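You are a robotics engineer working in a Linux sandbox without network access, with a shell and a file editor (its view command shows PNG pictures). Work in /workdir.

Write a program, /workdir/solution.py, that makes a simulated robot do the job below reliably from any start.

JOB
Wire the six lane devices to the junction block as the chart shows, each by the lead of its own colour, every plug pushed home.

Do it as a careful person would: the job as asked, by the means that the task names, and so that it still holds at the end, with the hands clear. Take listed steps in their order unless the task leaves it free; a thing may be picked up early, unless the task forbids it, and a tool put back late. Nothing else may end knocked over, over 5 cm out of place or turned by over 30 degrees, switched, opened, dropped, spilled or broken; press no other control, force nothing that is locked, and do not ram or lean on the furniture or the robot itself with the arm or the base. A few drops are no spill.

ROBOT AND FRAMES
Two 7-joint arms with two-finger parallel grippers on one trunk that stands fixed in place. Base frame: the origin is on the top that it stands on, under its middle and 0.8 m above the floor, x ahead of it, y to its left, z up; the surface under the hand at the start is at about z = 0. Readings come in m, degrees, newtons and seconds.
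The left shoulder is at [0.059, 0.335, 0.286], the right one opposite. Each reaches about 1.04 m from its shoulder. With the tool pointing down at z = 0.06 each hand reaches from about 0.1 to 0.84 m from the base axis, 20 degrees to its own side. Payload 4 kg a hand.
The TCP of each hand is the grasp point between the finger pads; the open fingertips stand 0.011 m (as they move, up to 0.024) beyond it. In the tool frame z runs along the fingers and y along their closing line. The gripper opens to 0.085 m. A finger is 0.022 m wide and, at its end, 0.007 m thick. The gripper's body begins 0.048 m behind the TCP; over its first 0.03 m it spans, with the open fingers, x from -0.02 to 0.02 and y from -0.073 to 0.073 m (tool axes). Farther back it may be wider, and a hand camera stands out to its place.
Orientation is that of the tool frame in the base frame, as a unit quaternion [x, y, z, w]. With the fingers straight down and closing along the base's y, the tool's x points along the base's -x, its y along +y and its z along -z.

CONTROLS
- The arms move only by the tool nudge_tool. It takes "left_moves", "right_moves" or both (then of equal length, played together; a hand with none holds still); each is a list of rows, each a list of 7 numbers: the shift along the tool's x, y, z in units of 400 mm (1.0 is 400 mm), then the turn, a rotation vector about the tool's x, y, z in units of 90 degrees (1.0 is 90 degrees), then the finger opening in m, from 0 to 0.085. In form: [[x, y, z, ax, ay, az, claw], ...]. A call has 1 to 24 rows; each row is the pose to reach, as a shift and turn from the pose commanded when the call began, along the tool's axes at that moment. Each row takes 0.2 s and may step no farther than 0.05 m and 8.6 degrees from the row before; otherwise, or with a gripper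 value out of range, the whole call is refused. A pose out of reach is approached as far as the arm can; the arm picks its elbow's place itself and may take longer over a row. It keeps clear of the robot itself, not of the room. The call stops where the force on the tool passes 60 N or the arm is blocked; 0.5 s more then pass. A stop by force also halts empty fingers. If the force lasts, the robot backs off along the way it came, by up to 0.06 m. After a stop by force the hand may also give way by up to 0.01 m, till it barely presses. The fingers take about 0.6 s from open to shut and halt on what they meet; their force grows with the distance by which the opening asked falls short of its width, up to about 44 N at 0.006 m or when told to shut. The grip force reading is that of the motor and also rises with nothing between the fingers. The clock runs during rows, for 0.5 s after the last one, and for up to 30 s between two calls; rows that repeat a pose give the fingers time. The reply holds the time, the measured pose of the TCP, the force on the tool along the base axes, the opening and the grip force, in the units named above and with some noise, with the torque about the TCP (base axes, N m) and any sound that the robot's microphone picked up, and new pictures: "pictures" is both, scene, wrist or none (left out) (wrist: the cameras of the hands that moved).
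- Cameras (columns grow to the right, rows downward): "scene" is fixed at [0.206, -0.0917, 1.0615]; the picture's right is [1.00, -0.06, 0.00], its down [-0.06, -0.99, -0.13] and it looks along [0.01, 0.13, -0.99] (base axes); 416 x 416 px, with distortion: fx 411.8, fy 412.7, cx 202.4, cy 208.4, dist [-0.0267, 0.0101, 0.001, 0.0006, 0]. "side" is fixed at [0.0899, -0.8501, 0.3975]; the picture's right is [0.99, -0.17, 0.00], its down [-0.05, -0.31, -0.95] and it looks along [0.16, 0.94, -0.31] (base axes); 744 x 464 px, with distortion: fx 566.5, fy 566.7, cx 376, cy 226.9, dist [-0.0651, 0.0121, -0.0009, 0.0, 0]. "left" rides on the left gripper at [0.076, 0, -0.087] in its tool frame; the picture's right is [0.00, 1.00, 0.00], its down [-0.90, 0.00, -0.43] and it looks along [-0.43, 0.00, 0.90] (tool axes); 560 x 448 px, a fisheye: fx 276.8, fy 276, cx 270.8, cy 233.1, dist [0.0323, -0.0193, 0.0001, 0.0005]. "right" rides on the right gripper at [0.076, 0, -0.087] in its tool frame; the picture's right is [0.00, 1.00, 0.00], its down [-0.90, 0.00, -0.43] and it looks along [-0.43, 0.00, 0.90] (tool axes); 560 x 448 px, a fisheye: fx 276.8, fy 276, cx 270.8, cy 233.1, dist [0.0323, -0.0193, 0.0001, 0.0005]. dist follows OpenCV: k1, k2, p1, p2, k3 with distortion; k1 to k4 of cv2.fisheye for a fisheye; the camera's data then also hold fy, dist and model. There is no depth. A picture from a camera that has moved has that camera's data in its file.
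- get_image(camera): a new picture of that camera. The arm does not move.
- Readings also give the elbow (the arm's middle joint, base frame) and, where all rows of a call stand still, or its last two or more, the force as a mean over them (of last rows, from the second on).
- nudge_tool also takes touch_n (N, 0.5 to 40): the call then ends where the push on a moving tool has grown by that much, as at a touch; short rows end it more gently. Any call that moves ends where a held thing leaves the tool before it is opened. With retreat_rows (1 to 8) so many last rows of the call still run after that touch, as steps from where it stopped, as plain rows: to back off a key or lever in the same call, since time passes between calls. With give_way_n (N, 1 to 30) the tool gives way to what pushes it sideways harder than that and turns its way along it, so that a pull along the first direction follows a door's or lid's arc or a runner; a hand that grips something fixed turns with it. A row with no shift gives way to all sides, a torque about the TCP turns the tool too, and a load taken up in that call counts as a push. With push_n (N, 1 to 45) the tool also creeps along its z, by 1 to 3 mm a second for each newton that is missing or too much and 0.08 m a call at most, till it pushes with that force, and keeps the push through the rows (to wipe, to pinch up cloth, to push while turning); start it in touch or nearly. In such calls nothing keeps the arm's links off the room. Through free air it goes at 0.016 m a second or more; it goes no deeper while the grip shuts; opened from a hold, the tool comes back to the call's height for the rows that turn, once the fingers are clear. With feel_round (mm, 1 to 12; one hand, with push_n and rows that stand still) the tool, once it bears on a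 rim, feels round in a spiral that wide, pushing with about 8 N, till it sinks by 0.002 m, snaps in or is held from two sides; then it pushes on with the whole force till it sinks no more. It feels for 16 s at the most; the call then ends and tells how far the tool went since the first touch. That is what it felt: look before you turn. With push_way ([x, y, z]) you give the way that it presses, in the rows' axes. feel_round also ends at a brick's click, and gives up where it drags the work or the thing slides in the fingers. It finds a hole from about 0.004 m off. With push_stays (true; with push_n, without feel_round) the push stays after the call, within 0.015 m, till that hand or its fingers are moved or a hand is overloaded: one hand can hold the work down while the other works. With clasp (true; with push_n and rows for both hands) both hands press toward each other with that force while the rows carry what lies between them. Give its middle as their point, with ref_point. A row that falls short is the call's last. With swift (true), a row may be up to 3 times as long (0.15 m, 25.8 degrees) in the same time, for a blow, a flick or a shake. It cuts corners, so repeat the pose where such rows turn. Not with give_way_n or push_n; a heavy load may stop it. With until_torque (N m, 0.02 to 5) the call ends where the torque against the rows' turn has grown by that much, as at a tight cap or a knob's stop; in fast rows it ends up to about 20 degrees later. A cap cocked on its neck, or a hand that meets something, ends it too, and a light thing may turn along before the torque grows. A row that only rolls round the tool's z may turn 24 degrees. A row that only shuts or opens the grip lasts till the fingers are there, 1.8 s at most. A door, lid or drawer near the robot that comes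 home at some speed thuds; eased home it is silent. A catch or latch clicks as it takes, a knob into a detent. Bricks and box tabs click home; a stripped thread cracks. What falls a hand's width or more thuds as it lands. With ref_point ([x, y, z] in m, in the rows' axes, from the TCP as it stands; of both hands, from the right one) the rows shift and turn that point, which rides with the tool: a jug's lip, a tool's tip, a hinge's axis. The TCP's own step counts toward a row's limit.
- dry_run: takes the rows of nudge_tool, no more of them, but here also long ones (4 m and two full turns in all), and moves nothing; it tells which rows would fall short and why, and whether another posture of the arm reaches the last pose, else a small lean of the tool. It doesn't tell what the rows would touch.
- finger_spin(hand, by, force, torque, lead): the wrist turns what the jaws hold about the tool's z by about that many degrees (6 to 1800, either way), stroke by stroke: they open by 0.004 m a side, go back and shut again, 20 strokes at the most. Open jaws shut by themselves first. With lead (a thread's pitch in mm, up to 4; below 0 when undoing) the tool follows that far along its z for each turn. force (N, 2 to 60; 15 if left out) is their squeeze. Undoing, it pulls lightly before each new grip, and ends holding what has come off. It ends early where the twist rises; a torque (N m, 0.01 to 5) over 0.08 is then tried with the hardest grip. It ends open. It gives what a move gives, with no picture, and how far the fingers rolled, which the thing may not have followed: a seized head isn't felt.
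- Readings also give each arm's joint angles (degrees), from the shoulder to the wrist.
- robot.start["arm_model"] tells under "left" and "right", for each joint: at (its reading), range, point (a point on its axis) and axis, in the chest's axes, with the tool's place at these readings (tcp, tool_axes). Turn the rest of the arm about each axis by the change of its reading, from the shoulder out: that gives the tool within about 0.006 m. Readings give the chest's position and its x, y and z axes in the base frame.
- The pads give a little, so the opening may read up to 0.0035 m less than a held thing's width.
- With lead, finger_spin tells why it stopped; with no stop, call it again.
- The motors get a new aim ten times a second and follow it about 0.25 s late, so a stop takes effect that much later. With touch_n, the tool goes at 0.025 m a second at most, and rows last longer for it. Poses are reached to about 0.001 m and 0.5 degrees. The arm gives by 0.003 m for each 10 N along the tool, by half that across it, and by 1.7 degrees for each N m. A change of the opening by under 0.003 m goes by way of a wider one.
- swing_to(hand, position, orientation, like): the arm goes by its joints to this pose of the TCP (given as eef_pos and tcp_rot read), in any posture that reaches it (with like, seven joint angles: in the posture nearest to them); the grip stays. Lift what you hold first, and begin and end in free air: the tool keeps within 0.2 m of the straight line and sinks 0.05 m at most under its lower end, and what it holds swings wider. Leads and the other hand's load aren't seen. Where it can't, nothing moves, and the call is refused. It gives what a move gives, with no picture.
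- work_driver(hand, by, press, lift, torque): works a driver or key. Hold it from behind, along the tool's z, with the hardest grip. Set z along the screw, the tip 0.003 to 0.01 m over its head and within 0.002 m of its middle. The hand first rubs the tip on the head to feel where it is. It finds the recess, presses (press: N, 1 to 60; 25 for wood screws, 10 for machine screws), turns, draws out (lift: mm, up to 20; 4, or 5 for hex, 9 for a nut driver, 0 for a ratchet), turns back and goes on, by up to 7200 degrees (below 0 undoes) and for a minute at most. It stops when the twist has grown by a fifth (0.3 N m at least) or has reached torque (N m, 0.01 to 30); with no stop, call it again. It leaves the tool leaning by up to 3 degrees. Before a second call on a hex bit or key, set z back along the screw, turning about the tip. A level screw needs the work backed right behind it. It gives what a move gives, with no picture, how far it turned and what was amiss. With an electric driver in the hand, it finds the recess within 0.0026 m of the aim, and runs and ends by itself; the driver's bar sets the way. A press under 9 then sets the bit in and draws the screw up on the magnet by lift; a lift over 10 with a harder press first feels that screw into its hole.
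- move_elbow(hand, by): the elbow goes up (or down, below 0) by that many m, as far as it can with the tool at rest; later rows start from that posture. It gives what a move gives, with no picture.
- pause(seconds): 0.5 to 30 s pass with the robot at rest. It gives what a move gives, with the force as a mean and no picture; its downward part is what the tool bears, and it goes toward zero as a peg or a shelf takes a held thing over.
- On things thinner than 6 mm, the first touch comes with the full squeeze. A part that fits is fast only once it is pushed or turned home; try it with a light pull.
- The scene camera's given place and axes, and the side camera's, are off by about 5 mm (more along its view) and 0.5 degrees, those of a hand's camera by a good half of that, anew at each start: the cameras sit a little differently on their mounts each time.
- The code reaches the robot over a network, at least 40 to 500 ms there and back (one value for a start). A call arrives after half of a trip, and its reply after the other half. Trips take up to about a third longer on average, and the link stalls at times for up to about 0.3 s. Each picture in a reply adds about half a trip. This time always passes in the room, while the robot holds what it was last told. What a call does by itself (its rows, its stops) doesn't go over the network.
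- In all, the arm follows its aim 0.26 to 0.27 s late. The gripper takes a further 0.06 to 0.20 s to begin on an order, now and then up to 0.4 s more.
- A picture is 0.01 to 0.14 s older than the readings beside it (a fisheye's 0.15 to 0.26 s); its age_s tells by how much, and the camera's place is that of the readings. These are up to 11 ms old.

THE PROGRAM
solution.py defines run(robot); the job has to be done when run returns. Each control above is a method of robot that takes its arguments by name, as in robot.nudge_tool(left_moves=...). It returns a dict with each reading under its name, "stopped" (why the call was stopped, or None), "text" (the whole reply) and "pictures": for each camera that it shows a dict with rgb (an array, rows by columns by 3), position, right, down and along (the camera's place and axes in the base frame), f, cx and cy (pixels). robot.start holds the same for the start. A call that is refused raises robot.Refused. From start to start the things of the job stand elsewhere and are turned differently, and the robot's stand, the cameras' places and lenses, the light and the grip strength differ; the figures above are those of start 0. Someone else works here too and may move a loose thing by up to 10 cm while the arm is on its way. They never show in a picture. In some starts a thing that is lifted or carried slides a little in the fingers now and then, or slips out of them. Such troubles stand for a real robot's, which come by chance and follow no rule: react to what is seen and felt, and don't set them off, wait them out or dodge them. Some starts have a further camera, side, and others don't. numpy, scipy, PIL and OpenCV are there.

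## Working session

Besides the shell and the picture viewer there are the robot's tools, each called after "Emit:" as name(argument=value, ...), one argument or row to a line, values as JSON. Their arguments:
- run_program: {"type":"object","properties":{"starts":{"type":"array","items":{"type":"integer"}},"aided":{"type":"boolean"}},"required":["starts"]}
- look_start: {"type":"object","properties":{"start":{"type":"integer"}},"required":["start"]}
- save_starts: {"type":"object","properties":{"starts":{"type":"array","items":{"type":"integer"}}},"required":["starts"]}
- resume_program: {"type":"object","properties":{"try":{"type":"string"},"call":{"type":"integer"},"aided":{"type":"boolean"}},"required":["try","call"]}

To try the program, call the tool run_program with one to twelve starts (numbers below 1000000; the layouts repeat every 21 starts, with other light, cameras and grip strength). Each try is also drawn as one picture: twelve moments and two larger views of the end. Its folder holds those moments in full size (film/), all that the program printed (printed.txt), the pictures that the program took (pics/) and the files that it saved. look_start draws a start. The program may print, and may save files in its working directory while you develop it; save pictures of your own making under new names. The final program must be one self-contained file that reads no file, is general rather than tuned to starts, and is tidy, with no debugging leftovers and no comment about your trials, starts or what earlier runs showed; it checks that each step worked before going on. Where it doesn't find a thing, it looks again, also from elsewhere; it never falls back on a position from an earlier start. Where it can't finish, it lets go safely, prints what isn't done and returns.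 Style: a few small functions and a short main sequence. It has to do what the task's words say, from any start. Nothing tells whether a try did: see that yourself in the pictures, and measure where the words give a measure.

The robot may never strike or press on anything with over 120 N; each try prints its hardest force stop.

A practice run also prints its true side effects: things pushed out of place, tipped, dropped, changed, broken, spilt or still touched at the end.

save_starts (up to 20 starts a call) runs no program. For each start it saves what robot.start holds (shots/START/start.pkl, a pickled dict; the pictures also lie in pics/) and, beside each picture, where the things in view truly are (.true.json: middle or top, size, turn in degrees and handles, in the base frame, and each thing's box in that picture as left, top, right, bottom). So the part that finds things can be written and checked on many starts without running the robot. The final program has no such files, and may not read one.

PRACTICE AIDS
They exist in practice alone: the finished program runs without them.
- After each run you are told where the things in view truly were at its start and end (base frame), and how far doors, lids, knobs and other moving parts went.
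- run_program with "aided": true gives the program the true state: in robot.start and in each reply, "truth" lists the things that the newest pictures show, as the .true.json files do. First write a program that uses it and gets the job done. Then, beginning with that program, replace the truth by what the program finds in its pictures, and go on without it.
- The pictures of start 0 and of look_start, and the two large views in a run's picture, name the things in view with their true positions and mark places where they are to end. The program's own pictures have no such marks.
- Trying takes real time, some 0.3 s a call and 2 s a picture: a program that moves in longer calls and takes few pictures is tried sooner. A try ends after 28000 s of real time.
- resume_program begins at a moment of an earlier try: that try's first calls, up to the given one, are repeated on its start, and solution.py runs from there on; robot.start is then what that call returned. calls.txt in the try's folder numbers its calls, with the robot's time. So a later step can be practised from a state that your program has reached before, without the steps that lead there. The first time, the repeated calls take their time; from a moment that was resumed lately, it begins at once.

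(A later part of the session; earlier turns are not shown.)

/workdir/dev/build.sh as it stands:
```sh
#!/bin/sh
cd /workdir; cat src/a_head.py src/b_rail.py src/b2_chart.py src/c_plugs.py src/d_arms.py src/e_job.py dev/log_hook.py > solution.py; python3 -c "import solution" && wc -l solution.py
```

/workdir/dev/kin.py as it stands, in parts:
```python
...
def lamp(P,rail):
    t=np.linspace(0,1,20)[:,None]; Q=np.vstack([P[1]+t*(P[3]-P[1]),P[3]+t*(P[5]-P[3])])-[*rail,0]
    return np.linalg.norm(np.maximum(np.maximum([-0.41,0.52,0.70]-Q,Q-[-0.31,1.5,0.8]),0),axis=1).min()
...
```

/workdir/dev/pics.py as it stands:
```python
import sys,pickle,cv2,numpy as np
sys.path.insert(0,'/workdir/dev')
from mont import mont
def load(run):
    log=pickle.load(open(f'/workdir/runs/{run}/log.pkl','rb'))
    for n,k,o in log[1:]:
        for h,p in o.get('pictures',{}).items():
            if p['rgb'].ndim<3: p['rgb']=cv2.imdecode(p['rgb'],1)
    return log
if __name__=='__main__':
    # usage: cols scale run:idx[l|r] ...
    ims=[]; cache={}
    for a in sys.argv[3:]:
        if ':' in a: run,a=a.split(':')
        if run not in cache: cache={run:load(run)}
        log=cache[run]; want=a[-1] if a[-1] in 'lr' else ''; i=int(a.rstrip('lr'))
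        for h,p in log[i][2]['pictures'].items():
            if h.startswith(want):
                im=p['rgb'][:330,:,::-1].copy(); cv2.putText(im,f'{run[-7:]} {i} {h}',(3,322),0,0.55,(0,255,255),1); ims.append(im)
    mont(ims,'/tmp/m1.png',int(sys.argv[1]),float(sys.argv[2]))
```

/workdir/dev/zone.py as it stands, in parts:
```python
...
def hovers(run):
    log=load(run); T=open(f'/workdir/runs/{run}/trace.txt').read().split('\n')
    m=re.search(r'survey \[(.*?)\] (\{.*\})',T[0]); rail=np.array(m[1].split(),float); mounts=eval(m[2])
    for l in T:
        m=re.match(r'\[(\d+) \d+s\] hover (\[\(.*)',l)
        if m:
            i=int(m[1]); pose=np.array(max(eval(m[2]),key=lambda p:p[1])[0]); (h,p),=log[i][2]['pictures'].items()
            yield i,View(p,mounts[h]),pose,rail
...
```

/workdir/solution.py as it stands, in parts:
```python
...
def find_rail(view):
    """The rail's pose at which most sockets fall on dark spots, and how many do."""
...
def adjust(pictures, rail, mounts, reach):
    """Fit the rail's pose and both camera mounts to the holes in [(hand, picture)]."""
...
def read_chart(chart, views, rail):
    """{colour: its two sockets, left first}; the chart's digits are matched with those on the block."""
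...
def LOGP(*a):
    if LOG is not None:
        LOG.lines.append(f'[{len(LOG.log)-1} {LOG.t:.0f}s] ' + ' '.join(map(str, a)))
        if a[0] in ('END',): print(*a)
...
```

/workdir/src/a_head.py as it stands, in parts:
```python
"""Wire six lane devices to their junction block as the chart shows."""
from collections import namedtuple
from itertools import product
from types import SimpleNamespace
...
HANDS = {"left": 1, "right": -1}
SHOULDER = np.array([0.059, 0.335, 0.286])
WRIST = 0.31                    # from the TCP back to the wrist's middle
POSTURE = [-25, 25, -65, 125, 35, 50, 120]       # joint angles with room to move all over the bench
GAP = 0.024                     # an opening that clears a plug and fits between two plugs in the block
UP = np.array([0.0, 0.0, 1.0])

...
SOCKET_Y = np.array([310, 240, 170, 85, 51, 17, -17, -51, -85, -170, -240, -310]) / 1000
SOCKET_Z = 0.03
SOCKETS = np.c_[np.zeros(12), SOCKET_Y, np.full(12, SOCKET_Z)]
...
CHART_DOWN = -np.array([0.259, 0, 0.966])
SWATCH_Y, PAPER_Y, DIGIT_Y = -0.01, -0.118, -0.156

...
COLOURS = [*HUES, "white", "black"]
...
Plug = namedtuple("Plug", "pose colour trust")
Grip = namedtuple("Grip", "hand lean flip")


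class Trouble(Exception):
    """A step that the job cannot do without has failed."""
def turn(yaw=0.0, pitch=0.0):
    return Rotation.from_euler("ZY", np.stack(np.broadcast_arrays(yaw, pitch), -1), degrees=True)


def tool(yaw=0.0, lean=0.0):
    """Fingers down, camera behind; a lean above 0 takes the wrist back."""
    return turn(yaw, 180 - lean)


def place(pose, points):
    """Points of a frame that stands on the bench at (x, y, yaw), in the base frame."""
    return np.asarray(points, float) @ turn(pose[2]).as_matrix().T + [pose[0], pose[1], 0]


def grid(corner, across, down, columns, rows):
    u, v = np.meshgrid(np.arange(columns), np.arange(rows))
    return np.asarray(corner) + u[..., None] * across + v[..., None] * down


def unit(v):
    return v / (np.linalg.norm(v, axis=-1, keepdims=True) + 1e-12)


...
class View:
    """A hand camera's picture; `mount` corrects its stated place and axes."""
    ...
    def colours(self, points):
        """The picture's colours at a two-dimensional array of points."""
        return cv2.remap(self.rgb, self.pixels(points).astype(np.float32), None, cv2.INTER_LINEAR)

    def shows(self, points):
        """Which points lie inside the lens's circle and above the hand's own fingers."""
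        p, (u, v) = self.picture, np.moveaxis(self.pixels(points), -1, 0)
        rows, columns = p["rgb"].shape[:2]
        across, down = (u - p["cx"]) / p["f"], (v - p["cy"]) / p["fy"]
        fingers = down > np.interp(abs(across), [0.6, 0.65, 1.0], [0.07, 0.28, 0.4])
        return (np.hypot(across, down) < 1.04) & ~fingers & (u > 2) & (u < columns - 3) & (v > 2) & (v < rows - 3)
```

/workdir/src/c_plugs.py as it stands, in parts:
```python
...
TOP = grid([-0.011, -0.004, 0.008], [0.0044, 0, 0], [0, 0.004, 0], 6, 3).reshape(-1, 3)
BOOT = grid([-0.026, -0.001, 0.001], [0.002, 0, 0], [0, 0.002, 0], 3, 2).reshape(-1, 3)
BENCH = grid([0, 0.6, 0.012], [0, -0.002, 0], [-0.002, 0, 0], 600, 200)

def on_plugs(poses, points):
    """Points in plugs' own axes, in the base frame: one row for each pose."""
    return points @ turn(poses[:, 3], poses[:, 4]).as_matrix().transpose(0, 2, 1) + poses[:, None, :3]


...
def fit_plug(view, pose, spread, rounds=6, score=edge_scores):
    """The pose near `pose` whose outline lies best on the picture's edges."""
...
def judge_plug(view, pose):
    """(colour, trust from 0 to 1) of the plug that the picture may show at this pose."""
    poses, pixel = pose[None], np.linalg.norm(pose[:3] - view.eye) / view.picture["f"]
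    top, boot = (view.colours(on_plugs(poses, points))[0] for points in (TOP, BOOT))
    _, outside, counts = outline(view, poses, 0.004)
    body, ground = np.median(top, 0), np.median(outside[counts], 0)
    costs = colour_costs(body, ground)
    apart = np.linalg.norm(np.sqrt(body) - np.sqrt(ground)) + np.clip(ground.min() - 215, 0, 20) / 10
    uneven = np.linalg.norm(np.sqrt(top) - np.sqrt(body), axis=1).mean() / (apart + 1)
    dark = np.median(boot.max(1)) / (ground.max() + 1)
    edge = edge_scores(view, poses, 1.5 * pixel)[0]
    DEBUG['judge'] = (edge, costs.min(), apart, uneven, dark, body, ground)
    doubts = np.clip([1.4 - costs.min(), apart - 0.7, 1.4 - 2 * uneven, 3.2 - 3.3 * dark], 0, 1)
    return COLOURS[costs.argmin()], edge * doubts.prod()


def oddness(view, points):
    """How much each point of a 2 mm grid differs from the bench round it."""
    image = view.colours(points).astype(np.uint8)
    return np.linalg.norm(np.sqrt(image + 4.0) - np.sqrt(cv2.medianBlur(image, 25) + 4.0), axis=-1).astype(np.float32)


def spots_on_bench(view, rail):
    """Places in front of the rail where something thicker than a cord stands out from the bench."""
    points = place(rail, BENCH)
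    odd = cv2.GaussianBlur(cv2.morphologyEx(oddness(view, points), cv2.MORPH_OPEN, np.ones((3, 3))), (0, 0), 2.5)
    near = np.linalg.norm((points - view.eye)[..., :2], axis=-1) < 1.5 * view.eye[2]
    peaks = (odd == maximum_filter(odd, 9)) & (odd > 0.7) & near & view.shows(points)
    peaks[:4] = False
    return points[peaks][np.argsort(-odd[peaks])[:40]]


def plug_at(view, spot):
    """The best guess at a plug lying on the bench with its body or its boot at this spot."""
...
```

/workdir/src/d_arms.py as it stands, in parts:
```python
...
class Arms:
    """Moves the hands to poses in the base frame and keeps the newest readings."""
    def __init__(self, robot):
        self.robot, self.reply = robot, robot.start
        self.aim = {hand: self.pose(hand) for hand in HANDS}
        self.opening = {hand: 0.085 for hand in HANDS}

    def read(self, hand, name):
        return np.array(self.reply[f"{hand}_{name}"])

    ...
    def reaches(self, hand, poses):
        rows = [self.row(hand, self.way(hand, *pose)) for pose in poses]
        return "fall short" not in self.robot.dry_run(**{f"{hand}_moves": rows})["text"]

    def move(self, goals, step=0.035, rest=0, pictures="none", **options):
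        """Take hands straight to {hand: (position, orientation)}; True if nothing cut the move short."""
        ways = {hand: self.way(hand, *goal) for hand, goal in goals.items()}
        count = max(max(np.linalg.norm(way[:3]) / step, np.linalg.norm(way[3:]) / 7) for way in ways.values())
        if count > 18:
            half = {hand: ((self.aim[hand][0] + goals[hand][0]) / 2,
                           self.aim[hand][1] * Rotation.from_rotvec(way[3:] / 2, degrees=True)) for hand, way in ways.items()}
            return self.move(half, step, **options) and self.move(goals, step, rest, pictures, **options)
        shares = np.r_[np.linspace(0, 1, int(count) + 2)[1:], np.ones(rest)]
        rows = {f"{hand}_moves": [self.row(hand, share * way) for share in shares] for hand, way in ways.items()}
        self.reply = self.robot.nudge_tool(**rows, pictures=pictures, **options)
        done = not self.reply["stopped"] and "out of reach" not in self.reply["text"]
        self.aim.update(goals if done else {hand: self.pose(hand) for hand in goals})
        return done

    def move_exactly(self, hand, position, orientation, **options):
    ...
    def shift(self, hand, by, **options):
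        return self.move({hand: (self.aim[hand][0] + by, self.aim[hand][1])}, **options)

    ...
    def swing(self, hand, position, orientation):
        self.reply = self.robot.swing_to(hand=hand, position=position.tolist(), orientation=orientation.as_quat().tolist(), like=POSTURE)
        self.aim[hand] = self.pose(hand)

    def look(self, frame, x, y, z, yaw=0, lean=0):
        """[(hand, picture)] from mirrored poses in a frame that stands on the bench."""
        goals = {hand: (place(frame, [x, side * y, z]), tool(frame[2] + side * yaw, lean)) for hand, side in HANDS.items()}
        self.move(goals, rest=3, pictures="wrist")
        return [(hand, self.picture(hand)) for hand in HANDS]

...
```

View /tmp/m1.png

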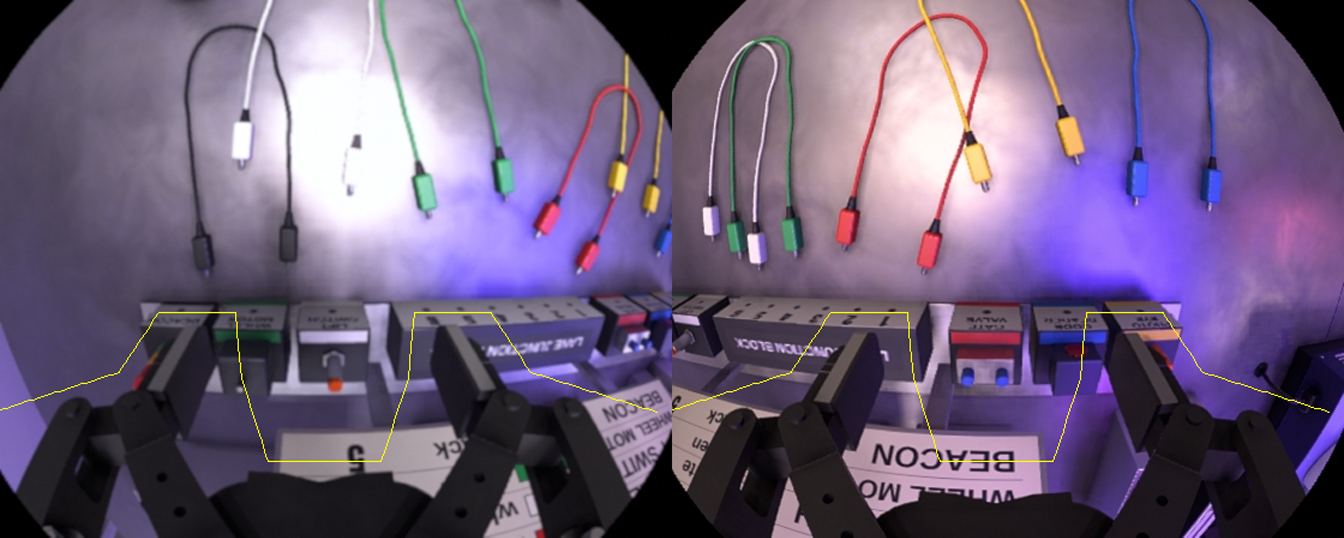

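```bash
cd /workdir; python3 - <<'E'
s=open('src/a_head.py').read()
s=s.replace("from collections import namedtuple\n","from collections import Counter, namedtuple\nfrom functools import lru_cache\n")
s=s.replace("above the hand's own fingers","are not hidden by the hand's own open fingers")
s=s.replace("[0.6, 0.65, 1.0], [0.07, 0.28, 0.4]","[0.17, 0.25, 0.27, 0.5, 0.62, 1.0], [0.55, 0.3, 0.1, 0.1, 0.28, 0.4]")
s=s.replace("WRIST = 0.31                    # from the TCP back to the wrist's middle\n","UPPER_ARM, FOREARM, WRIST = 0.421, 0.314, 0.31   # the last from the wrist's middle to the TCP\n")
s=s.replace("GAP = 0.024                     # an opening that clears a plug and fits between two plugs in the block\n",
"OPEN, GAP, SHUT = 0.085, 0.024, 0.0              # GAP clears a plug and fits between two plugs in the block\nCARRY_Z = 0.08\n")
s=s.replace("SWATCH_Y,","LAMP = np.array([[-0.41, 0.52, 0.7], [-0.31, 1.5, 0.8]])   # corners of the gantry's lamp, near the left elbow\nSWATCH_Y,")
s=s.replace('Grip = namedtuple("Grip", "hand lean flip")','Grip = namedtuple("Grip", "hand lean flip")\nEntry = namedtuple("Entry", "along across opening clean")')
s=s.replace('''def grid(corner''','''def seen_from(pose, points):
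    """The reverse of `place`."""
    return (points - [pose[0], pose[1], 0]) @ turn(pose[2]).as_matrix()


def grid(corner''')
open('src/a_head.py','w').write(s)

s=open('src/c_plugs.py').read()
s=s.replace("    top, boot = (view.colours(on_plugs(poses, points))[0] for points in (TOP, BOOT))","    top, boot, pin = (view.colours(on_plugs(poses, points))[0] for points in (TOP, BOOT, BOOT * [-1, 1, 1]))")
s=s.replace("    dark = np.median(boot.max(1)) / (ground.max() + 1)\n","    dark, darker = np.median(boot.max(1)) / (np.array([ground.max(), np.median(pin.max(1))]) + 1)\n")
s=s.replace("3.2 - 3.3 * dark], 0, 1)","3.2 - 3.3 * dark, max(1.45 - 0.5 * darker, 0.7)], 0, 1)")
s=s.replace("BENCH = grid","ZONE = grid([-0.08, -0.05, 0.002], [0, 0.001, 0], [0.001, 0, 0], 101, 171)\nBENCH = grid")
s=s.replace('''def spots_on_bench''','''def clutter(view, points):
    """From 0 to 1: whether a cord or an edge, rather than a soft shadow, is at each point of a 1 mm grid."""
    image = np.log(view.colours(points) + 40)
    bend = cv2.GaussianBlur(image, (0, 0), 1.2) - cv2.GaussianBlur(image, (0, 0), 2.4)
    return np.clip(20 * np.linalg.norm(3 * bend - 2 * bend.mean(2, keepdims=True), axis=-1) - 1.3, 0, 1)


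def spots_on_bench''')
open('src/c_plugs.py','w').write(s)

s=open('src/d_arms.py').read()
s=s.replace("self.opening = {hand: 0.085 for hand in HANDS}","self.opening, self.popped = dict.fromkeys(HANDS, OPEN), False")
s=s.replace('''        self.reply = self.robot.nudge_tool(**rows, pictures=pictures, **options)
''','''        self.reply = self.robot.nudge_tool(**rows, pictures=pictures, **options)
        self.popped |= "pop" in str(self.reply.get("heard"))
''')
a=s.index("    def look(self")
s=s[:a]+'''    def unwind(self, hand):
        """An arm that has passed over its shoulder has little room left: swing it back."""
        if abs(self.read(hand, "joint angles")[0]) > 100:
            self.swing(hand, *self.aim[hand])

    def look(self, frame, x, y, z, yaw=0, lean=0):
        """[(hand, picture)] from mirrored poses in a frame that stands on the bench."""
        self.opening = dict.fromkeys(HANDS, OPEN)
        goals = {hand: (place(frame, [x, side * y, z]), tool(frame[2] + side * yaw, lean)) for hand, side in HANDS.items()}
        self.move(goals, rest=3, pictures="wrist")
        return [(hand, self.picture(hand)) for hand in HANDS]

    def picture(self, hand):
        return self.reply["pictures"].get(hand) or self.robot.get_image(camera=hand)["pictures"][hand]


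'''
open('src/d_arms.py','w').write(s)
E
cat > src/e_job.py <<'E'
# ---------------------------------------------------------------- looking round

def locate_rail(arms):
    for x, y in [(0.35, 0.14), (0.32, 0.11), (0.36, 0.18)]:
        pictures = arms.look((0, -0.06, 0), x, y, 0.17, lean=14)
        for hand in HANDS:
            arms.unwind(hand)
        votes, rail = max((find_rail(View(picture)) for _, picture in pictures), key=lambda found: found[0])
        LOGP('rail', votes, rail)
        if votes > 7:
            return rail, pictures
    raise Trouble("the row of sockets is not in sight")


def calibrate(arms, rail, pictures):
    """Measure the rail from close by and correct both hand cameras on its sockets."""
    mounts = dict.fromkeys(HANDS, np.zeros(6))
    for aside in (0, 0.04, -0.03):
        for x, y, z, yaw, lean in [(-0.06, 0.17, 0.08, 0, 12), (-0.07, 0.2, 0.07, -25, 8),
                                   (-0.07, 0.2, 0.07, 30, 8), (-0.05, 0.24, 0.06, 0, 0)]:
            pictures += arms.look(rail, x, y + aside, z, yaw, lean)
        for reach in (0.012, 0.003):
            rail, mounts, support = adjust(pictures, rail, mounts, reach)
        LOGP('survey', rail, mounts, support)
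        if support >= 14:
            return rail, mounts, [View(picture, mounts[hand]) for hand, picture in pictures]
    raise Trouble("the sockets are not clear in the pictures")


def learn_wiring(arms, rail, mounts, views):
    homes = {hand: (place(rail, [-0.06, side * 0.18, 0.2]), tool(rail[2])) for hand, side in HANDS.items()}
    arms.move(homes)
    for hand, y in [("right", -0.2), ("left", 0.16), ("right", -0.13)]:
        arms.swing(hand, place(rail, [-0.08, y, 0.38]), tool(rail[2], 35))
        chart = View(arms.picture(hand), mounts[hand])
        arms.swing(hand, *homes[hand])
        try:
            return read_chart(chart, views, rail)
        except Trouble as trouble:
            print(f"Looking again: {trouble}.")
    raise Trouble("the chart cannot be read")


def free_sockets(job, colour):
    return [socket for socket in job.wiring[colour] if socket not in job.seated]


def seated_pose(job, socket):
    return np.r_[place(job.rail, SOCKETS[socket] - [0.016, 0, 0]), job.rail[2], 0]


def views_from(job, x, y, z, lean):
    return [View(picture, job.mounts[hand]) for hand, picture in job.arms.look(job.rail, x, y, z, lean=lean)]


def plugs_in(job, view, spots):
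    """The plugs at these spots, without those that sit in sockets."""
    taken = np.array([seated_pose(job, socket)[:3] for socket in job.seated]).reshape(-1, 3)
    taken += (taken - view.eye) * 0.022 / (view.eye[2] - SOCKET_Z)
    plugs = [plug_at(view, spot) for spot in spots if all(np.linalg.norm(taken - spot, axis=1) > 0.013)]
    return [plug for plug in plugs if plug.trust > 0.3 and all(np.linalg.norm(taken - plug.pose[:3], axis=1) > 0.013)]


def loose_plugs(job):
    """The plugs that lie on the bench; looks from more places while some are missing."""
    found, job.views = [], []
    for x, y, lean in [(-0.06, 0.18, -5), (-0.08, 0.29, -15), (-0.13, 0.12, -20)]:
        views = views_from(job, x, y, 0.2, lean)
        found += [plug for view in views for plug in plugs_in(job, view, spots_on_bench(view, job.rail))]
        job.views += views
        plugs = []
        for plug in sorted(found, key=lambda plug: -plug.trust):
            apart = all(np.linalg.norm(plug.pose[:2] - other.pose[:2]) > 0.015 for other in plugs)
            if apart and sum(other.colour == plug.colour for other in plugs) < len(free_sockets(job, plug.colour)):
                plugs.append(plug)
        LOGP('plugs', ' '.join(f"{p.colour[:3]}({p.pose[0]*1000:.0f},{p.pose[1]*1000:.0f},{p.pose[3]:.0f}){p.trust*100:.0f}" for p in plugs))
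        if sum(plug.trust > 0.45 for plug in plugs) == 12 - len(job.seated):
            break
    return plugs


def looks_home(job, views, colour, socket):
    """Whether a picture shows a plug of this colour right up against this socket."""
    home = seated_pose(job, socket)
    for view in views:
        if view.shows(home[:3]) and abs(view.eye[1] - home[1]) < 0.22:
            pose = fit_plug(view, home, [0.002, 0.001, 0, 2, 0])
            seen, trust = judge_plug(view, pose)
            LOGP('home?', socket, colour, seen, round(trust, 2), pose - home)
            if seen == colour and trust > 0.3 and np.linalg.norm(pose[:2] - home[:2]) < 0.0025:
                return True
    return False


# ---------------------------------------------------------------- choosing

def socket_for(job, plug, plugs):
    """A lead's left plug goes to its left socket."""
    free = free_sockets(job, plug.colour)
    for other in plugs:
        if other is not plug and other.colour == plug.colour:
            return free[int(plug.pose[1] < other.pose[1])]
    return min(free, key=lambda socket: abs(seated_pose(job, socket)[1] - plug.pose[1]))


def cord_between(first, second):
    """Roughly where a lead lies, from pin to pin, when its plugs are at these poses."""
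    ends = on_plugs(np.array([first, second]), np.array([[0.016, 0, 0], [-1, 0, 0]]))[..., :2]
    t = np.linspace(0, 1, 80)[:, None]
    for bulge in np.arange(0.05, 0.4, 0.01):
        a, b = ends[:, 0] + bulge * (ends[:, 1] - ends[:, 0])
        cord = (1 - t) ** 3 * ends[0, 0] + 3 * t * (1 - t) * ((1 - t) * a + t * b) + t ** 3 * ends[1, 0]
        if np.linalg.norm(np.diff(cord, axis=0), axis=1).sum() > 0.48:
            break
    return cord


def hindrance(job, plugs, colour, seated, loose):
    """How much a lead with its plugs at these poses would lie in the way of each loose plug."""
    if not seated:
        return np.zeros(len(plugs))
    cord = cord_between(*(seated + loose + seated)[:2])
    out = np.min([np.linalg.norm(cord - pose[:2], axis=1) for pose in seated], 0)
    width, poses = 0.022 + 0.1 * out, np.array([plug.pose for plug in plugs])
    zones = on_plugs(poses, np.outer([-0.03, 0, 0.03], [1, 0, 0]))[:, :, None, :2]
    cover = 0.022 / width * np.exp(-(np.linalg.norm(zones - cord, axis=-1) / width) ** 2)
    own = np.array([plug.colour == colour for plug in plugs])
    cover[own, :, 45:] = 0
    cramped = np.interp(seen_from(job.rail, poses[:, :3])[:, 0], [-0.1, -0.06], [1, 4])
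    dragged = 3 * np.maximum(np.linalg.norm(poses[:, :2] - seated[0][:2], axis=1) - 0.26, 0)
    return cover.max(2).mean(1) * cramped + own * dragged


def next_move(job, plugs):
    """(plug, socket) to begin the order of work in which cords come down least on plugs still to be picked."""
    sockets = [socket_for(job, plug, plugs) for plug in plugs]
    goals = [seated_pose(job, socket) for socket in sockets]
    leads = {colour: frozenset(k for k, plug in enumerate(plugs) if plug.colour == colour) for colour in COLOURS}

    @lru_cache(None)
    def lead_costs(colour, moved):
        seated = [seated_pose(job, socket) for socket in job.wiring[colour] if socket in job.seated]
        loose = leads[colour] - moved
        costs = hindrance(job, plugs, colour, seated + [goals[k] for k in moved], [plugs[k].pose for k in loose])
        for k, mate in permutations(loose, 2):
            costs[k] += 0.3 * ((goals[k][1] > plugs[mate].pose[1]) != (plugs[k].pose[1] > plugs[mate].pose[1]))
        return costs

    @lru_cache(None)
    def costs_after(moved):
        now = sum(lead_costs(colour, moved & lead) for colour, lead in leads.items())
        return {k: now[k] + min(costs_after(moved | {k}).values(), default=0) for k in range(len(plugs)) if k not in moved}

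    costs = [cost + 0.1 * np.linalg.norm(goals[k][:2] - plugs[k].pose[:2]) + max(job.tries[sockets[k]] - 1, 0)
             + (plugs[k].trust < 0.45) for k, cost in costs_after(frozenset()).items()]
    LOGP('costs', ' '.join(f"{p.colour[:3]}{s}:{c:.2f}" for c, p, s in zip(costs, plugs, sockets)))
    return plugs[np.argmin(costs)], sockets[np.argmin(costs)]


def grip_pose(pose, grip):
    """The tool's pose with the fingertips on both sides of a plug."""
    orientation = tool(pose[3] + grip.flip, grip.lean)
    middle = on_plugs(pose[None], np.array([[-0.002, 0, 0]]))[0, 0]
    return middle - orientation.apply([0, 0, 0.022]) + 0.008 * abs(np.sin(np.radians(grip.lean))) * UP, orientation


def hover_pose(pose, grip):
    """The tool's pose that has the camera above and behind a plug, clear of the bench's glare."""
    orientation = tool(pose[3] + grip.flip, grip.lean - 15 * (-15 < grip.lean <= 0))
    eye = pose[:3] + turn(pose[3] + grip.flip).apply([-0.064, 0, 0.185])
    return eye - orientation.apply([0.076, 0, -0.087]), orientation


def within_reach(job, hand, position, orientation):
    """Whether the arm is neither folded nor stretched at this pose, and its elbow clear of the lamp."""
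    shoulder = SHOULDER * [1, HANDS[hand], 1]
    arm = position - orientation.apply([0, 0, WRIST]) - shoulder
    length, way = np.linalg.norm(arm), unit(arm)
    if not 0.255 < length < 0.69:
        return False
    along = (UPPER_ARM ** 2 - FOREARM ** 2 + length ** 2) / (2 * length)
    raised = along * way + np.sqrt(UPPER_ARM ** 2 - along ** 2) * unit(UP - way[2] * way)
    elbows = seen_from(job.rail, shoulder + Rotation.from_rotvec(np.outer([-15, -25, -35], way), degrees=True).apply(raised))
    return np.linalg.norm(elbows - np.clip(elbows, *LAMP), axis=1).min() > 0.065


def choose_grip(job, pose, goal):
    """The plainest way of holding a plug that an arm can manage, or None."""
    here, there = seen_from(job.rail, np.array([pose[:3], goal[:3]]))[:, 1]
    hands = sorted((hand for hand in HANDS if HANDS[hand] * here > -0.13), key=lambda hand: -HANDS[hand] * (here + there))
    for flip, lean, hand in product((0, 180), (0, -12, 12, -24, 24), hands):
        grip = Grip(hand, lean, flip)
        position, orientation = grip_pose(pose, grip)
        poses = [hover_pose(pose, grip), (position, orientation), (np.r_[position[:2], CARRY_Z], orientation)]
        if all(within_reach(job, hand, *one) for one in poses) and job.arms.reaches(hand, poses):
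            return grip
    return None


def choose_entry(job, view, pose, again):
    """Where round the plug the fingers can come down on bare bench; `again` asks for another way than the straight one."""
    along, across = ZONE[..., 0], abs(ZONE[..., 1])
    points = on_plugs(pose[None], ZONE.reshape(-1, 3)).reshape(ZONE.shape)
    own = across < np.interp(along, [-0.08, -0.03, -0.022, 0.021, 0.022, 0.031, 0.032], [0.014, 0.009, 0.0135, 0.0135, 0.008, 0.008, 0])
    top = (across < 0.0025) & (abs(along - 0.002) < 0.009)
    busy = clutter(view, points) * (top | ~own)
    cost = 400 * np.hypot(along, across) + 20 * again * (abs(along) < 0.025)
    cost += 1000 * (seen_from(job.rail, points)[..., 0] > -0.014 - 0.065 * abs(np.sin(np.radians(pose[3] - job.rail[2]))))
    straddling, shut = (cv2.boxFilter(busy, -1, size, normalize=False) for size in [(37, 29), (15, 31)])
    straddling[(across > 0) | (abs(along) > 0.055)] = shut[(along < 0.042) | (along > 0.065) | (across > 0.03)] = np.inf
    opening, met = min([(GAP, straddling), (SHUT, shut)], key=lambda way: (way[1] + cost).min())
    best = np.unravel_index((met + cost).argmin(), cost.shape)
    covered = along[best] < 0 and busy[top].sum() > 20
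    LOGP('entry', ZONE[best][:2], opening, 'met', met[best].round(), 'straight', straddling[80, 50].round(), 'top', busy[top].sum().round())
    return Entry(*ZONE[best][:2], opening, met[best] < 40 and not covered)


def bare_place(job, near):
    """The pose of a plug on bare bench in easy reach, close to the point `near`."""
    points = place(job.rail, BENCH)
    odd = np.min([np.where(view.shows(points), np.clip(oddness(view, points) - 0.8, 0, 1), 1) for view in job.views], 0)
    cost = cv2.blur(odd, (25, 35)) + 0.5 * np.linalg.norm((points - near)[..., :2], axis=-1)
    cost += sum(0.2 * (np.linalg.norm((points - plug.pose[:3])[..., :2], axis=-1) < 0.05) for plug in job.plugs)
    cost += (BENCH[..., 0] > -0.08) | (np.hypot(points[..., 0] - SHOULDER[0], abs(points[..., 1]) - SHOULDER[1]) < 0.29)
    return np.r_[points.reshape(-1, 3)[cost.argmin(), :2], 0.008, job.rail[2], 0]


# ---------------------------------------------------------------- picking and plugging

def visit(job, hand, pose, **options):
    """Take one hand to a pose while the other waits at its own end of the rail."""
    goals = {other: (place(job.rail, [-0.05, side * 0.3, 0.17]), tool(job.rail[2], -10)) for other, side in HANDS.items()}
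    return job.arms.move({**goals, hand: pose}, **options)


def hover(job, plug, socket):
    """Bring a hand over a plug and measure it anew: (pose, grip, view), or None if it is not there."""
    pose = plug.pose
    for _ in range(3):
        grip = choose_grip(job, pose, seated_pose(job, socket))
        LOGP('grip', grip)
        if grip is None or not visit(job, grip.hand, hover_pose(pose, grip), rest=3):
            return None
        view = View(job.arms.picture(grip.hand), job.mounts[grip.hand])
        spots = [spot for spot in spots_on_bench(view, job.rail) if np.linalg.norm(spot[:2] - pose[:2]) < 0.04]
        seen = [other for other in plugs_in(job, view, [pose[:3], *spots]) if other.colour == plug.colour]
        LOGP('hover', [(p.pose.round(4).tolist(), round(p.trust, 2)) for p in seen])
        if not seen:
            return None
        best = max(seen, key=lambda other: other.trust - 5 * np.linalg.norm(other.pose[:2] - pose[:2]))
        before, pose = pose, fit_plug(view, best.pose, [0.001, 0.001, 0, 2, 0])
        if np.linalg.norm(pose[:2] - before[:2]) < 0.012 and np.cos(np.radians(pose[3] - before[3])) > 0.97:
            return pose, grip, view
    return None


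def straddle(job, pose, grip, entry):
    """Come down at the entry and slide to the plug's middle, brushing cords aside; True if the bench was reached."""
    arms, hand = job.arms, grip.hand
    position, orientation = grip_pose(pose, grip)
    along, across = turn(pose[3]).apply([[entry.along, 0, 0], [0, entry.across, 0]])
    arms.opening[hand] = entry.opening
    if not (arms.move_exactly(hand, position + along + across + 0.035 * UP, orientation)
            and arms.shift(hand, -0.035 * UP, touch_n=6)):
        return False
    if entry.opening == SHUT:
        arms.shift(hand, -across, touch_n=5)
        arms.grip(hand, GAP)
    if abs(entry.along) > 0.001:
        arms.move({hand: (position, orientation)}, touch_n=5)
    return True


def holds(arms, hand):
    return abs(arms.read(hand, "gripper_width") - 0.016) < 0.0025


def carry(job, hand, position, orientation):
    """Lift the plug over the others and bring it above this pose of the tool."""
    arms = job.arms
    return (arms.shift(hand, (CARRY_Z - arms.aim[hand][0][2]) * UP, step=0.02)
            and arms.move({hand: (np.r_[position[:2], CARRY_Z], orientation)}, step=0.03) and holds(arms, hand))


def push_home(job, hand):
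    """Push the held plug into the socket before it; True if it then stands a light pull."""
    arms, inward = job.arms, turn(job.rail[2]).apply([1.0, 0, 0])
    arms.move({hand: arms.aim[hand]}, rest=4, push_n=18, push_way=[-1, 0, 0], feel_round=5)
    arms.aim[hand] = arms.pose(hand)
    home, force = arms.aim[hand][0], arms.read(hand, "ft_force")
    LOGP('push', seen_from(job.rail, home), force, arms.reply.get('heard'), arms.reply.get(f'the {hand} tool went since the first touch'))
    arms.shift(hand, -0.004 * inward, rest=2)
    fast = (arms.read(hand, "ft_force") - force) @ inward > 3 and (home - arms.pose(hand)[0]) @ inward < 0.0015
    LOGP('pull', fast, arms.pose(hand)[0] - home, arms.read(hand, "ft_force"), arms.reply.get('heard'))
    if fast:
        arms.shift(hand, 0.0055 * inward, rest=1)
    return fast


def plug_in(job, hand, socket, height):
    """Seat the plug that is held with the tool `height` above its middle."""
    arms, orientation = job.arms, tool(job.rail[2])
    clear, before = place(job.rail, SOCKETS[socket] + [[-0.05, 0, height], [-0.036, 0, height]])
    if not (carry(job, hand, clear, orientation) and arms.move_exactly(hand, before, orientation, step=0.012) and holds(arms, hand)):
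        return False
    if push_home(job, hand):
        return True
    arms.move({hand: (clear, orientation)}, step=0.01)
    return False


def lay_down(job, grip, near):
    position, orientation = grip_pose(bare_place(job, near), grip)
    LOGP('lay down', position)
    if carry(job, grip.hand, position, orientation):
        job.arms.move({grip.hand: (position + 0.001 * UP, orientation)}, touch_n=4)


def let_go(arms, hand):
    arms.grip(hand, GAP)
    arms.shift(hand, max(0.1 - arms.aim[hand][0][2], 0) * UP - [0.004, 0, 0], step=0.02)


def wire(job, plug, socket):
    """Try to seat one plug. One that is hemmed in is drawn free instead, one that is badly held is laid down."""
    arms, tries, goal = job.arms, job.tries[socket], seated_pose(job, socket)
    job.tries[socket] += 1
    found = hover(job, plug, socket)
    if found is None:
        return
    pose, grip, view = found
    hand, entry = grip.hand, choose_entry(job, view, pose, tries % 3 == 2)
    if straddle(job, pose, grip, entry) and arms.grip(hand, SHUT) > 0.003:
        off = arms.pose(hand)[0] - grip_pose(pose, grip)[0]
        LOGP('pick', off, arms.read(hand, 'gripper_width'))
        if not (holds(arms, hand) and np.linalg.norm(off) < 0.008 and (entry.clean or tries > 2)):
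            LOGP('TUG')
            arms.shift(hand, -0.05 * unit(turn([pose[3], job.rail[2], job.rail[2]]).apply([1.0, 0, 0]).sum(0)), touch_n=5)
        elif (not (grip.lean or grip.flip) and within_reach(job, hand, *grip_pose(goal, grip))
              and plug_in(job, hand, socket, 0.022 + off[2])):
            job.seated.add(socket)
        elif holds(arms, hand):
            lay_down(job, grip, (pose[:3] + goal[:3]) / 2)
    let_go(arms, hand)


def feels_home(job, socket):
    """Take hold of whatever sits in a socket, push it home and try it."""
    arms, hand = job.arms, "left" if SOCKET_Y[socket] > 0 else "right"
    position, orientation = grip_pose(seated_pose(job, socket), Grip(hand, 0, 0))
    arms.opening[hand] = GAP
    visit(job, hand, (position + 0.06 * UP - [0.01, 0, 0], orientation))
    fast = (arms.move_exactly(hand, position + 0.025 * UP - [0.004, 0, 0], orientation) and arms.shift(hand, -0.025 * UP, touch_n=5)
            and arms.grip(hand, SHUT) > 0.013 and push_home(job, hand))
    let_go(arms, hand)
    LOGP('FELT', socket, fast)
    return fast


def inspect(job):
    """Look at every socket, and feel those that do not look as they are thought to be."""
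    job.arms.popped, views = False, views_from(job, -0.04, 0.17, 0.15, 0)
    for colour, sockets in job.wiring.items():
        for socket in sockets:
            if looks_home(job, views, colour, socket) != (socket in job.seated):
                (job.seated.add if feels_home(job, socket) else job.seated.discard)(socket)


def wire_all(job):
    for _ in range(30):
        job.plugs = loose_plugs(job)
        if job.plugs:
            plug, socket = next_move(job, job.plugs)
            LOGP('>>>', plug.colour, socket)
            wire(job, plug, socket)
            if socket not in job.seated: LOGP('MISS')
        if job.arms.popped or len(job.seated) == 12 or not job.plugs:
            inspect(job)
        if len(job.seated) == 12:
            return
        if sum(job.tries.values()) - len(job.seated) > 7 or not job.plugs: return


def run(robot):
    arms = Arms(robot)
    rail, mounts, views = calibrate(arms, *locate_rail(arms))
    wiring = learn_wiring(arms, rail, mounts, views)
    LOGP(wiring)
    job = SimpleNamespace(arms=arms, rail=rail, mounts=mounts, wiring=wiring, seated=set(), tries=Counter(), views=[], plugs=[])
    wire_all(job)
    arms.look(rail, -0.06, 0.18, 0.2)
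    LOGP('END', len(job.seated), sum(job.tries.values()))
E
sed -i 's/^from itertools import product/from itertools import permutations, product/' src/a_head.py
dev/build.sh
cat > dev/off.py <<'E'
import sys,re,time; sys.path.insert(0,'/workdir/dev'); sys.path.insert(0,'/workdir')
import solution
from solution import *
from pics import load
from mont import mont
array=np.array
W={'yellow':[0,4],'blue':[1,6],'red':[2,3],'white':[5,9],'green':[8,10],'black':[7,11]}
def setup(run):
    log=load(run); T=open(f'/workdir/runs/{run}/trace.txt').read().split('\n')
    m=[re.search(r'survey \[(.*?)\] (\{.*\})',l) for l in T if 'survey' in l][-1]; rail=np.array(m[1].split(),float); mounts=eval(m[2])
    return log,T,SimpleNamespace(rail=rail,mounts=mounts,wiring=W,seated=set(),tries=Counter(),views=[],plugs=[])
def verbose(on=True): solution.LOGP=(lambda *a:print('   ',*a)) if on else (lambda *a:None)
E
cat > /tmp/t.py <<'E'
import sys; sys.path.insert(0,'/workdir/dev')
from off import *
from zone import hovers
verbose()
for run in ('008_start25','008_start21'):
    log,T,job=setup(run)
    for i,v,pose,rail in hovers(run):
        if i<250: print(i,end=''); e=choose_entry(job,v,pose,False)
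    verbose(False)
    views=[View(p,job.mounts[h]) for h,p in log[12][2]['pictures'].items()]
    found=[p for v in views for p in plugs_in(job,v,spots_on_bench(v,job.rail))]; plugs=[]
    for p in sorted(found,key=lambda p:-p.trust):
        if all(np.linalg.norm(p.pose[:2]-o.pose[:2])>0.015 for o in plugs) and p.trust>0.5: plugs.append(p)
    t=time.time(); order=[]
    verbose(); next_move(job,plugs); verbose(False)
    while plugs:
        p,s=next_move(job,plugs); order.append((p.colour,s)); job.seated.add(s); plugs=[o for o in plugs if o is not p]
    print(order,time.time()-t); job.seated=set(); verbose()
    views=[View(p,job.mounts[h]) for h,p in log[-1][2]['pictures'].items()]
    for c,ss in W.items():
        for s in ss: looks_home(job,views,c,s)
v=View(log[52][2]['pictures']['left'],job.mounts['left']); print(plug_at(v,np.array([0.259,0.109,0.01])))
E
python3 /tmp/t.py
```

```text
834 solution.py
15    entry [-0.003  0.   ] 0.024 met 1.0 straight 3.0 top 0.0
35    entry [0. 0.] 0.024 met 0.0 straight 0.0 top 0.0
54    entry [0. 0.] 0.024 met 0.0 straight 0.0 top 0.0
72    entry [-0.047  0.   ] 0.024 met 2.0 straight 134.0 top 0.0
85    entry [0. 0.] 0.024 met 0.0 straight 0.0 top 0.0
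101    entry [0.043 0.   ] 0.0 met 0.0 straight 115.0 top 0.0
121    entry [-0.028  0.   ] 0.024 met 0.0 straight 1.0 top 0.0
130    entry [0. 0.] 0.024 met 0.0 straight 0.0 top 0.0
147    entry [-0.009  0.   ] 0.024 met 0.0 straight 32.0 top 0.0
166    entry [0. 0.] 0.024 met 0.0 straight 0.0 top 0.0
190    entry [-0.019  0.   ] 0.024 met 0.0 straight 2.0 top 0.0
    costs yel0:2.68 whi9:2.23 red2:2.23 yel4:3.24 red3:2.73 gre10:2.86 gre8:5.90 blu1:2.24 blu6:4.65 bla7:5.60 bla11:4.07 whi5:3.04
[('red', 2), ('red', 3), ('white', 9), ('white', 5), ('green', 10), ('green', 8), ('yellow', 4), ('blue', 1), ('black', 7), ('black', 11), ('blue', 6), ('yellow', 0)] 0.7663977146148682
    home? 0 yellow yellow 0.7 [-0.0007  0.0009  0.     -0.1586  0.    ]
    home? 4 yellow yellow 0.6 [-0.0011 -0.0008  0.      5.5995  0.    ]
    home? 1 blue blue 0.0 [-0.0002  0.0006  0.     -0.0587  0.    ]
    home? 6 blue blue 0.01 [-0.0001  0.0011  0.     -0.1535  0.    ]
    home? 6 blue blue 0.18 [ 0.0005 -0.0012  0.      0.8162  0.    ]
    home? 2 red red 0.0 [  0.0025  -0.0002   0.     -10.3545   0.    ]
    home? 3 red red 0.03 [-0.0002 -0.0008  0.      0.7792  0.    ]
    home? 5 white red 0.0 [-0.0008 -0.0019  0.      9.3662  0.    ]
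    home? 5 white white 0.0 [-0.0018 -0.0017  0.      1.4168  0.    ]
    home? 9 white white 0.5 [0.0013 0.     0.     0.6125 0.    ]
    home? 8 green green 0.22 [-0.0017  0.0002  0.     -0.6487  0.    ]
    home? 10 green green 0.49 [ 0.0005 -0.0001  0.      0.0026  0.    ]
    home? 7 black white 0.0 [-0.0012  0.0021  0.     -0.6127  0.    ]
    home? 7 black black 0.0 [-0.004  -0.0031  0.      2.4258  0.    ]
    home? 11 black black 0.0 [-0.0024  0.0011  0.      6.8484  0.    ]
19    entry [0. 0.] 0.024 met 0.0 straight 0.0 top 0.0
37    entry [0. 0.] 0.024 met 0.0 straight 0.0 top 0.0
55    entry [0. 0.] 0.024 met 0.0 straight 0.0 top 0.0
72    entry [0. 0.] 0.024 met 0.0 straight 0.0 top 0.0
89    entry [0. 0.] 0.024 met 0.0 straight 0.0 top 0.0
110    entry [-0.016  0.   ] 0.024 met 0.0 straight 57.0 top 0.0
128    entry [0. 0.] 0.024 met 4.0 straight 4.0 top 0.0
145    entry [0. 0.] 0.024 met 0.0 straight 0.0 top 0.0
157    entry [-0.015  0.   ] 0.024 met 0.0 straight 59.0 top 0.0
175    entry [-0.055  0.   ] 0.024 met 32.0 straight 110.0 top 0.0
192    entry [0.004 0.   ] 0.024 met 2.0 straight 13.0 top 0.0
202    entry [-0.017  0.   ] 0.024 met 4.0 straight 22.0 top 1.0
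211    entry [0. 0.] 0.024 met 0.0 straight 0.0 top 0.0
220    entry [0.05 0.03] 0.0 met 0.0 straight 82.0 top 0.0
228    entry [0.022 0.   ] 0.024 met 0.0 straight 100.0 top 22.0
247    entry [0. 0.] 0.024 met 0.0 straight 0.0 top 0.0
    costs red3:4.03 yel0:4.01 red2:2.95 yel4:3.57 gre10:3.33 whi5:3.33 bla7:3.08 gre8:3.11 blu6:3.65 blu1:3.35 whi9:3.14 bla11:3.24
[('red', 2), ('red', 3), ('yellow', 4), ('white', 5), ('white', 9), ('black', 11), ('black', 7), ('green', 10), ('green', 8), ('blue', 6), ('blue', 1), ('yellow', 0)] 0.7490866184234619
    home? 0 yellow yellow 0.73 [-0.0011 -0.0002  0.      1.893   0.    ]
    home? 4 yellow yellow 0.08 [ 0.0001  0.0021  0.     -0.925   0.    ]
    home? 4 yellow yellow 0.0 [ 0.0001 -0.0007  0.      0.9589  0.    ]
    home? 1 blue blue 0.0 [-0.0005  0.0005  0.     -1.305   0.    ]
    home? 6 blue blue 0.22 [-0.0007  0.0021  0.     -2.7142  0.    ]
    home? 6 blue blue 0.28 [-0.0016  0.0019  0.     -5.8274  0.    ]
    home? 2 red red 0.65 [0.0002 0.0003 0.     0.5943 0.    ]
    home? 3 red red 0.0 [-0.0005  0.0005  0.     -3.9422  0.    ]
    home? 5 white white 0.16 [-0.      0.0013  0.      1.0736  0.    ]
    home? 5 white white 0.07 [-0.0001 -0.0015  0.     -0.6645  0.    ]
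    home? 9 white white 0.77 [-0.      0.      0.      0.7537  0.    ]
    home? 8 green white 0.0 [-0.0002  0.0033  0.     -6.1091  0.    ]
    home? 10 green black 0.0 [-0.0027  0.0008  0.      7.0873  0.    ]
    home? 7 black white 0.0 [-0.0012  0.0012  0.      5.9291  0.    ]
    home? 7 black white 0.0 [-0.0013 -0.0004  0.      5.8618  0.    ]
    home? 11 black black 0.0 [-0.0057  0.0032  0.      2.6124  0.    ]
Plug(pose=array([  0.2594,   0.1081,   0.008 , -39.1415,   0.    ]), colour='white', trust=np.float64(0.5903873079390523))
```

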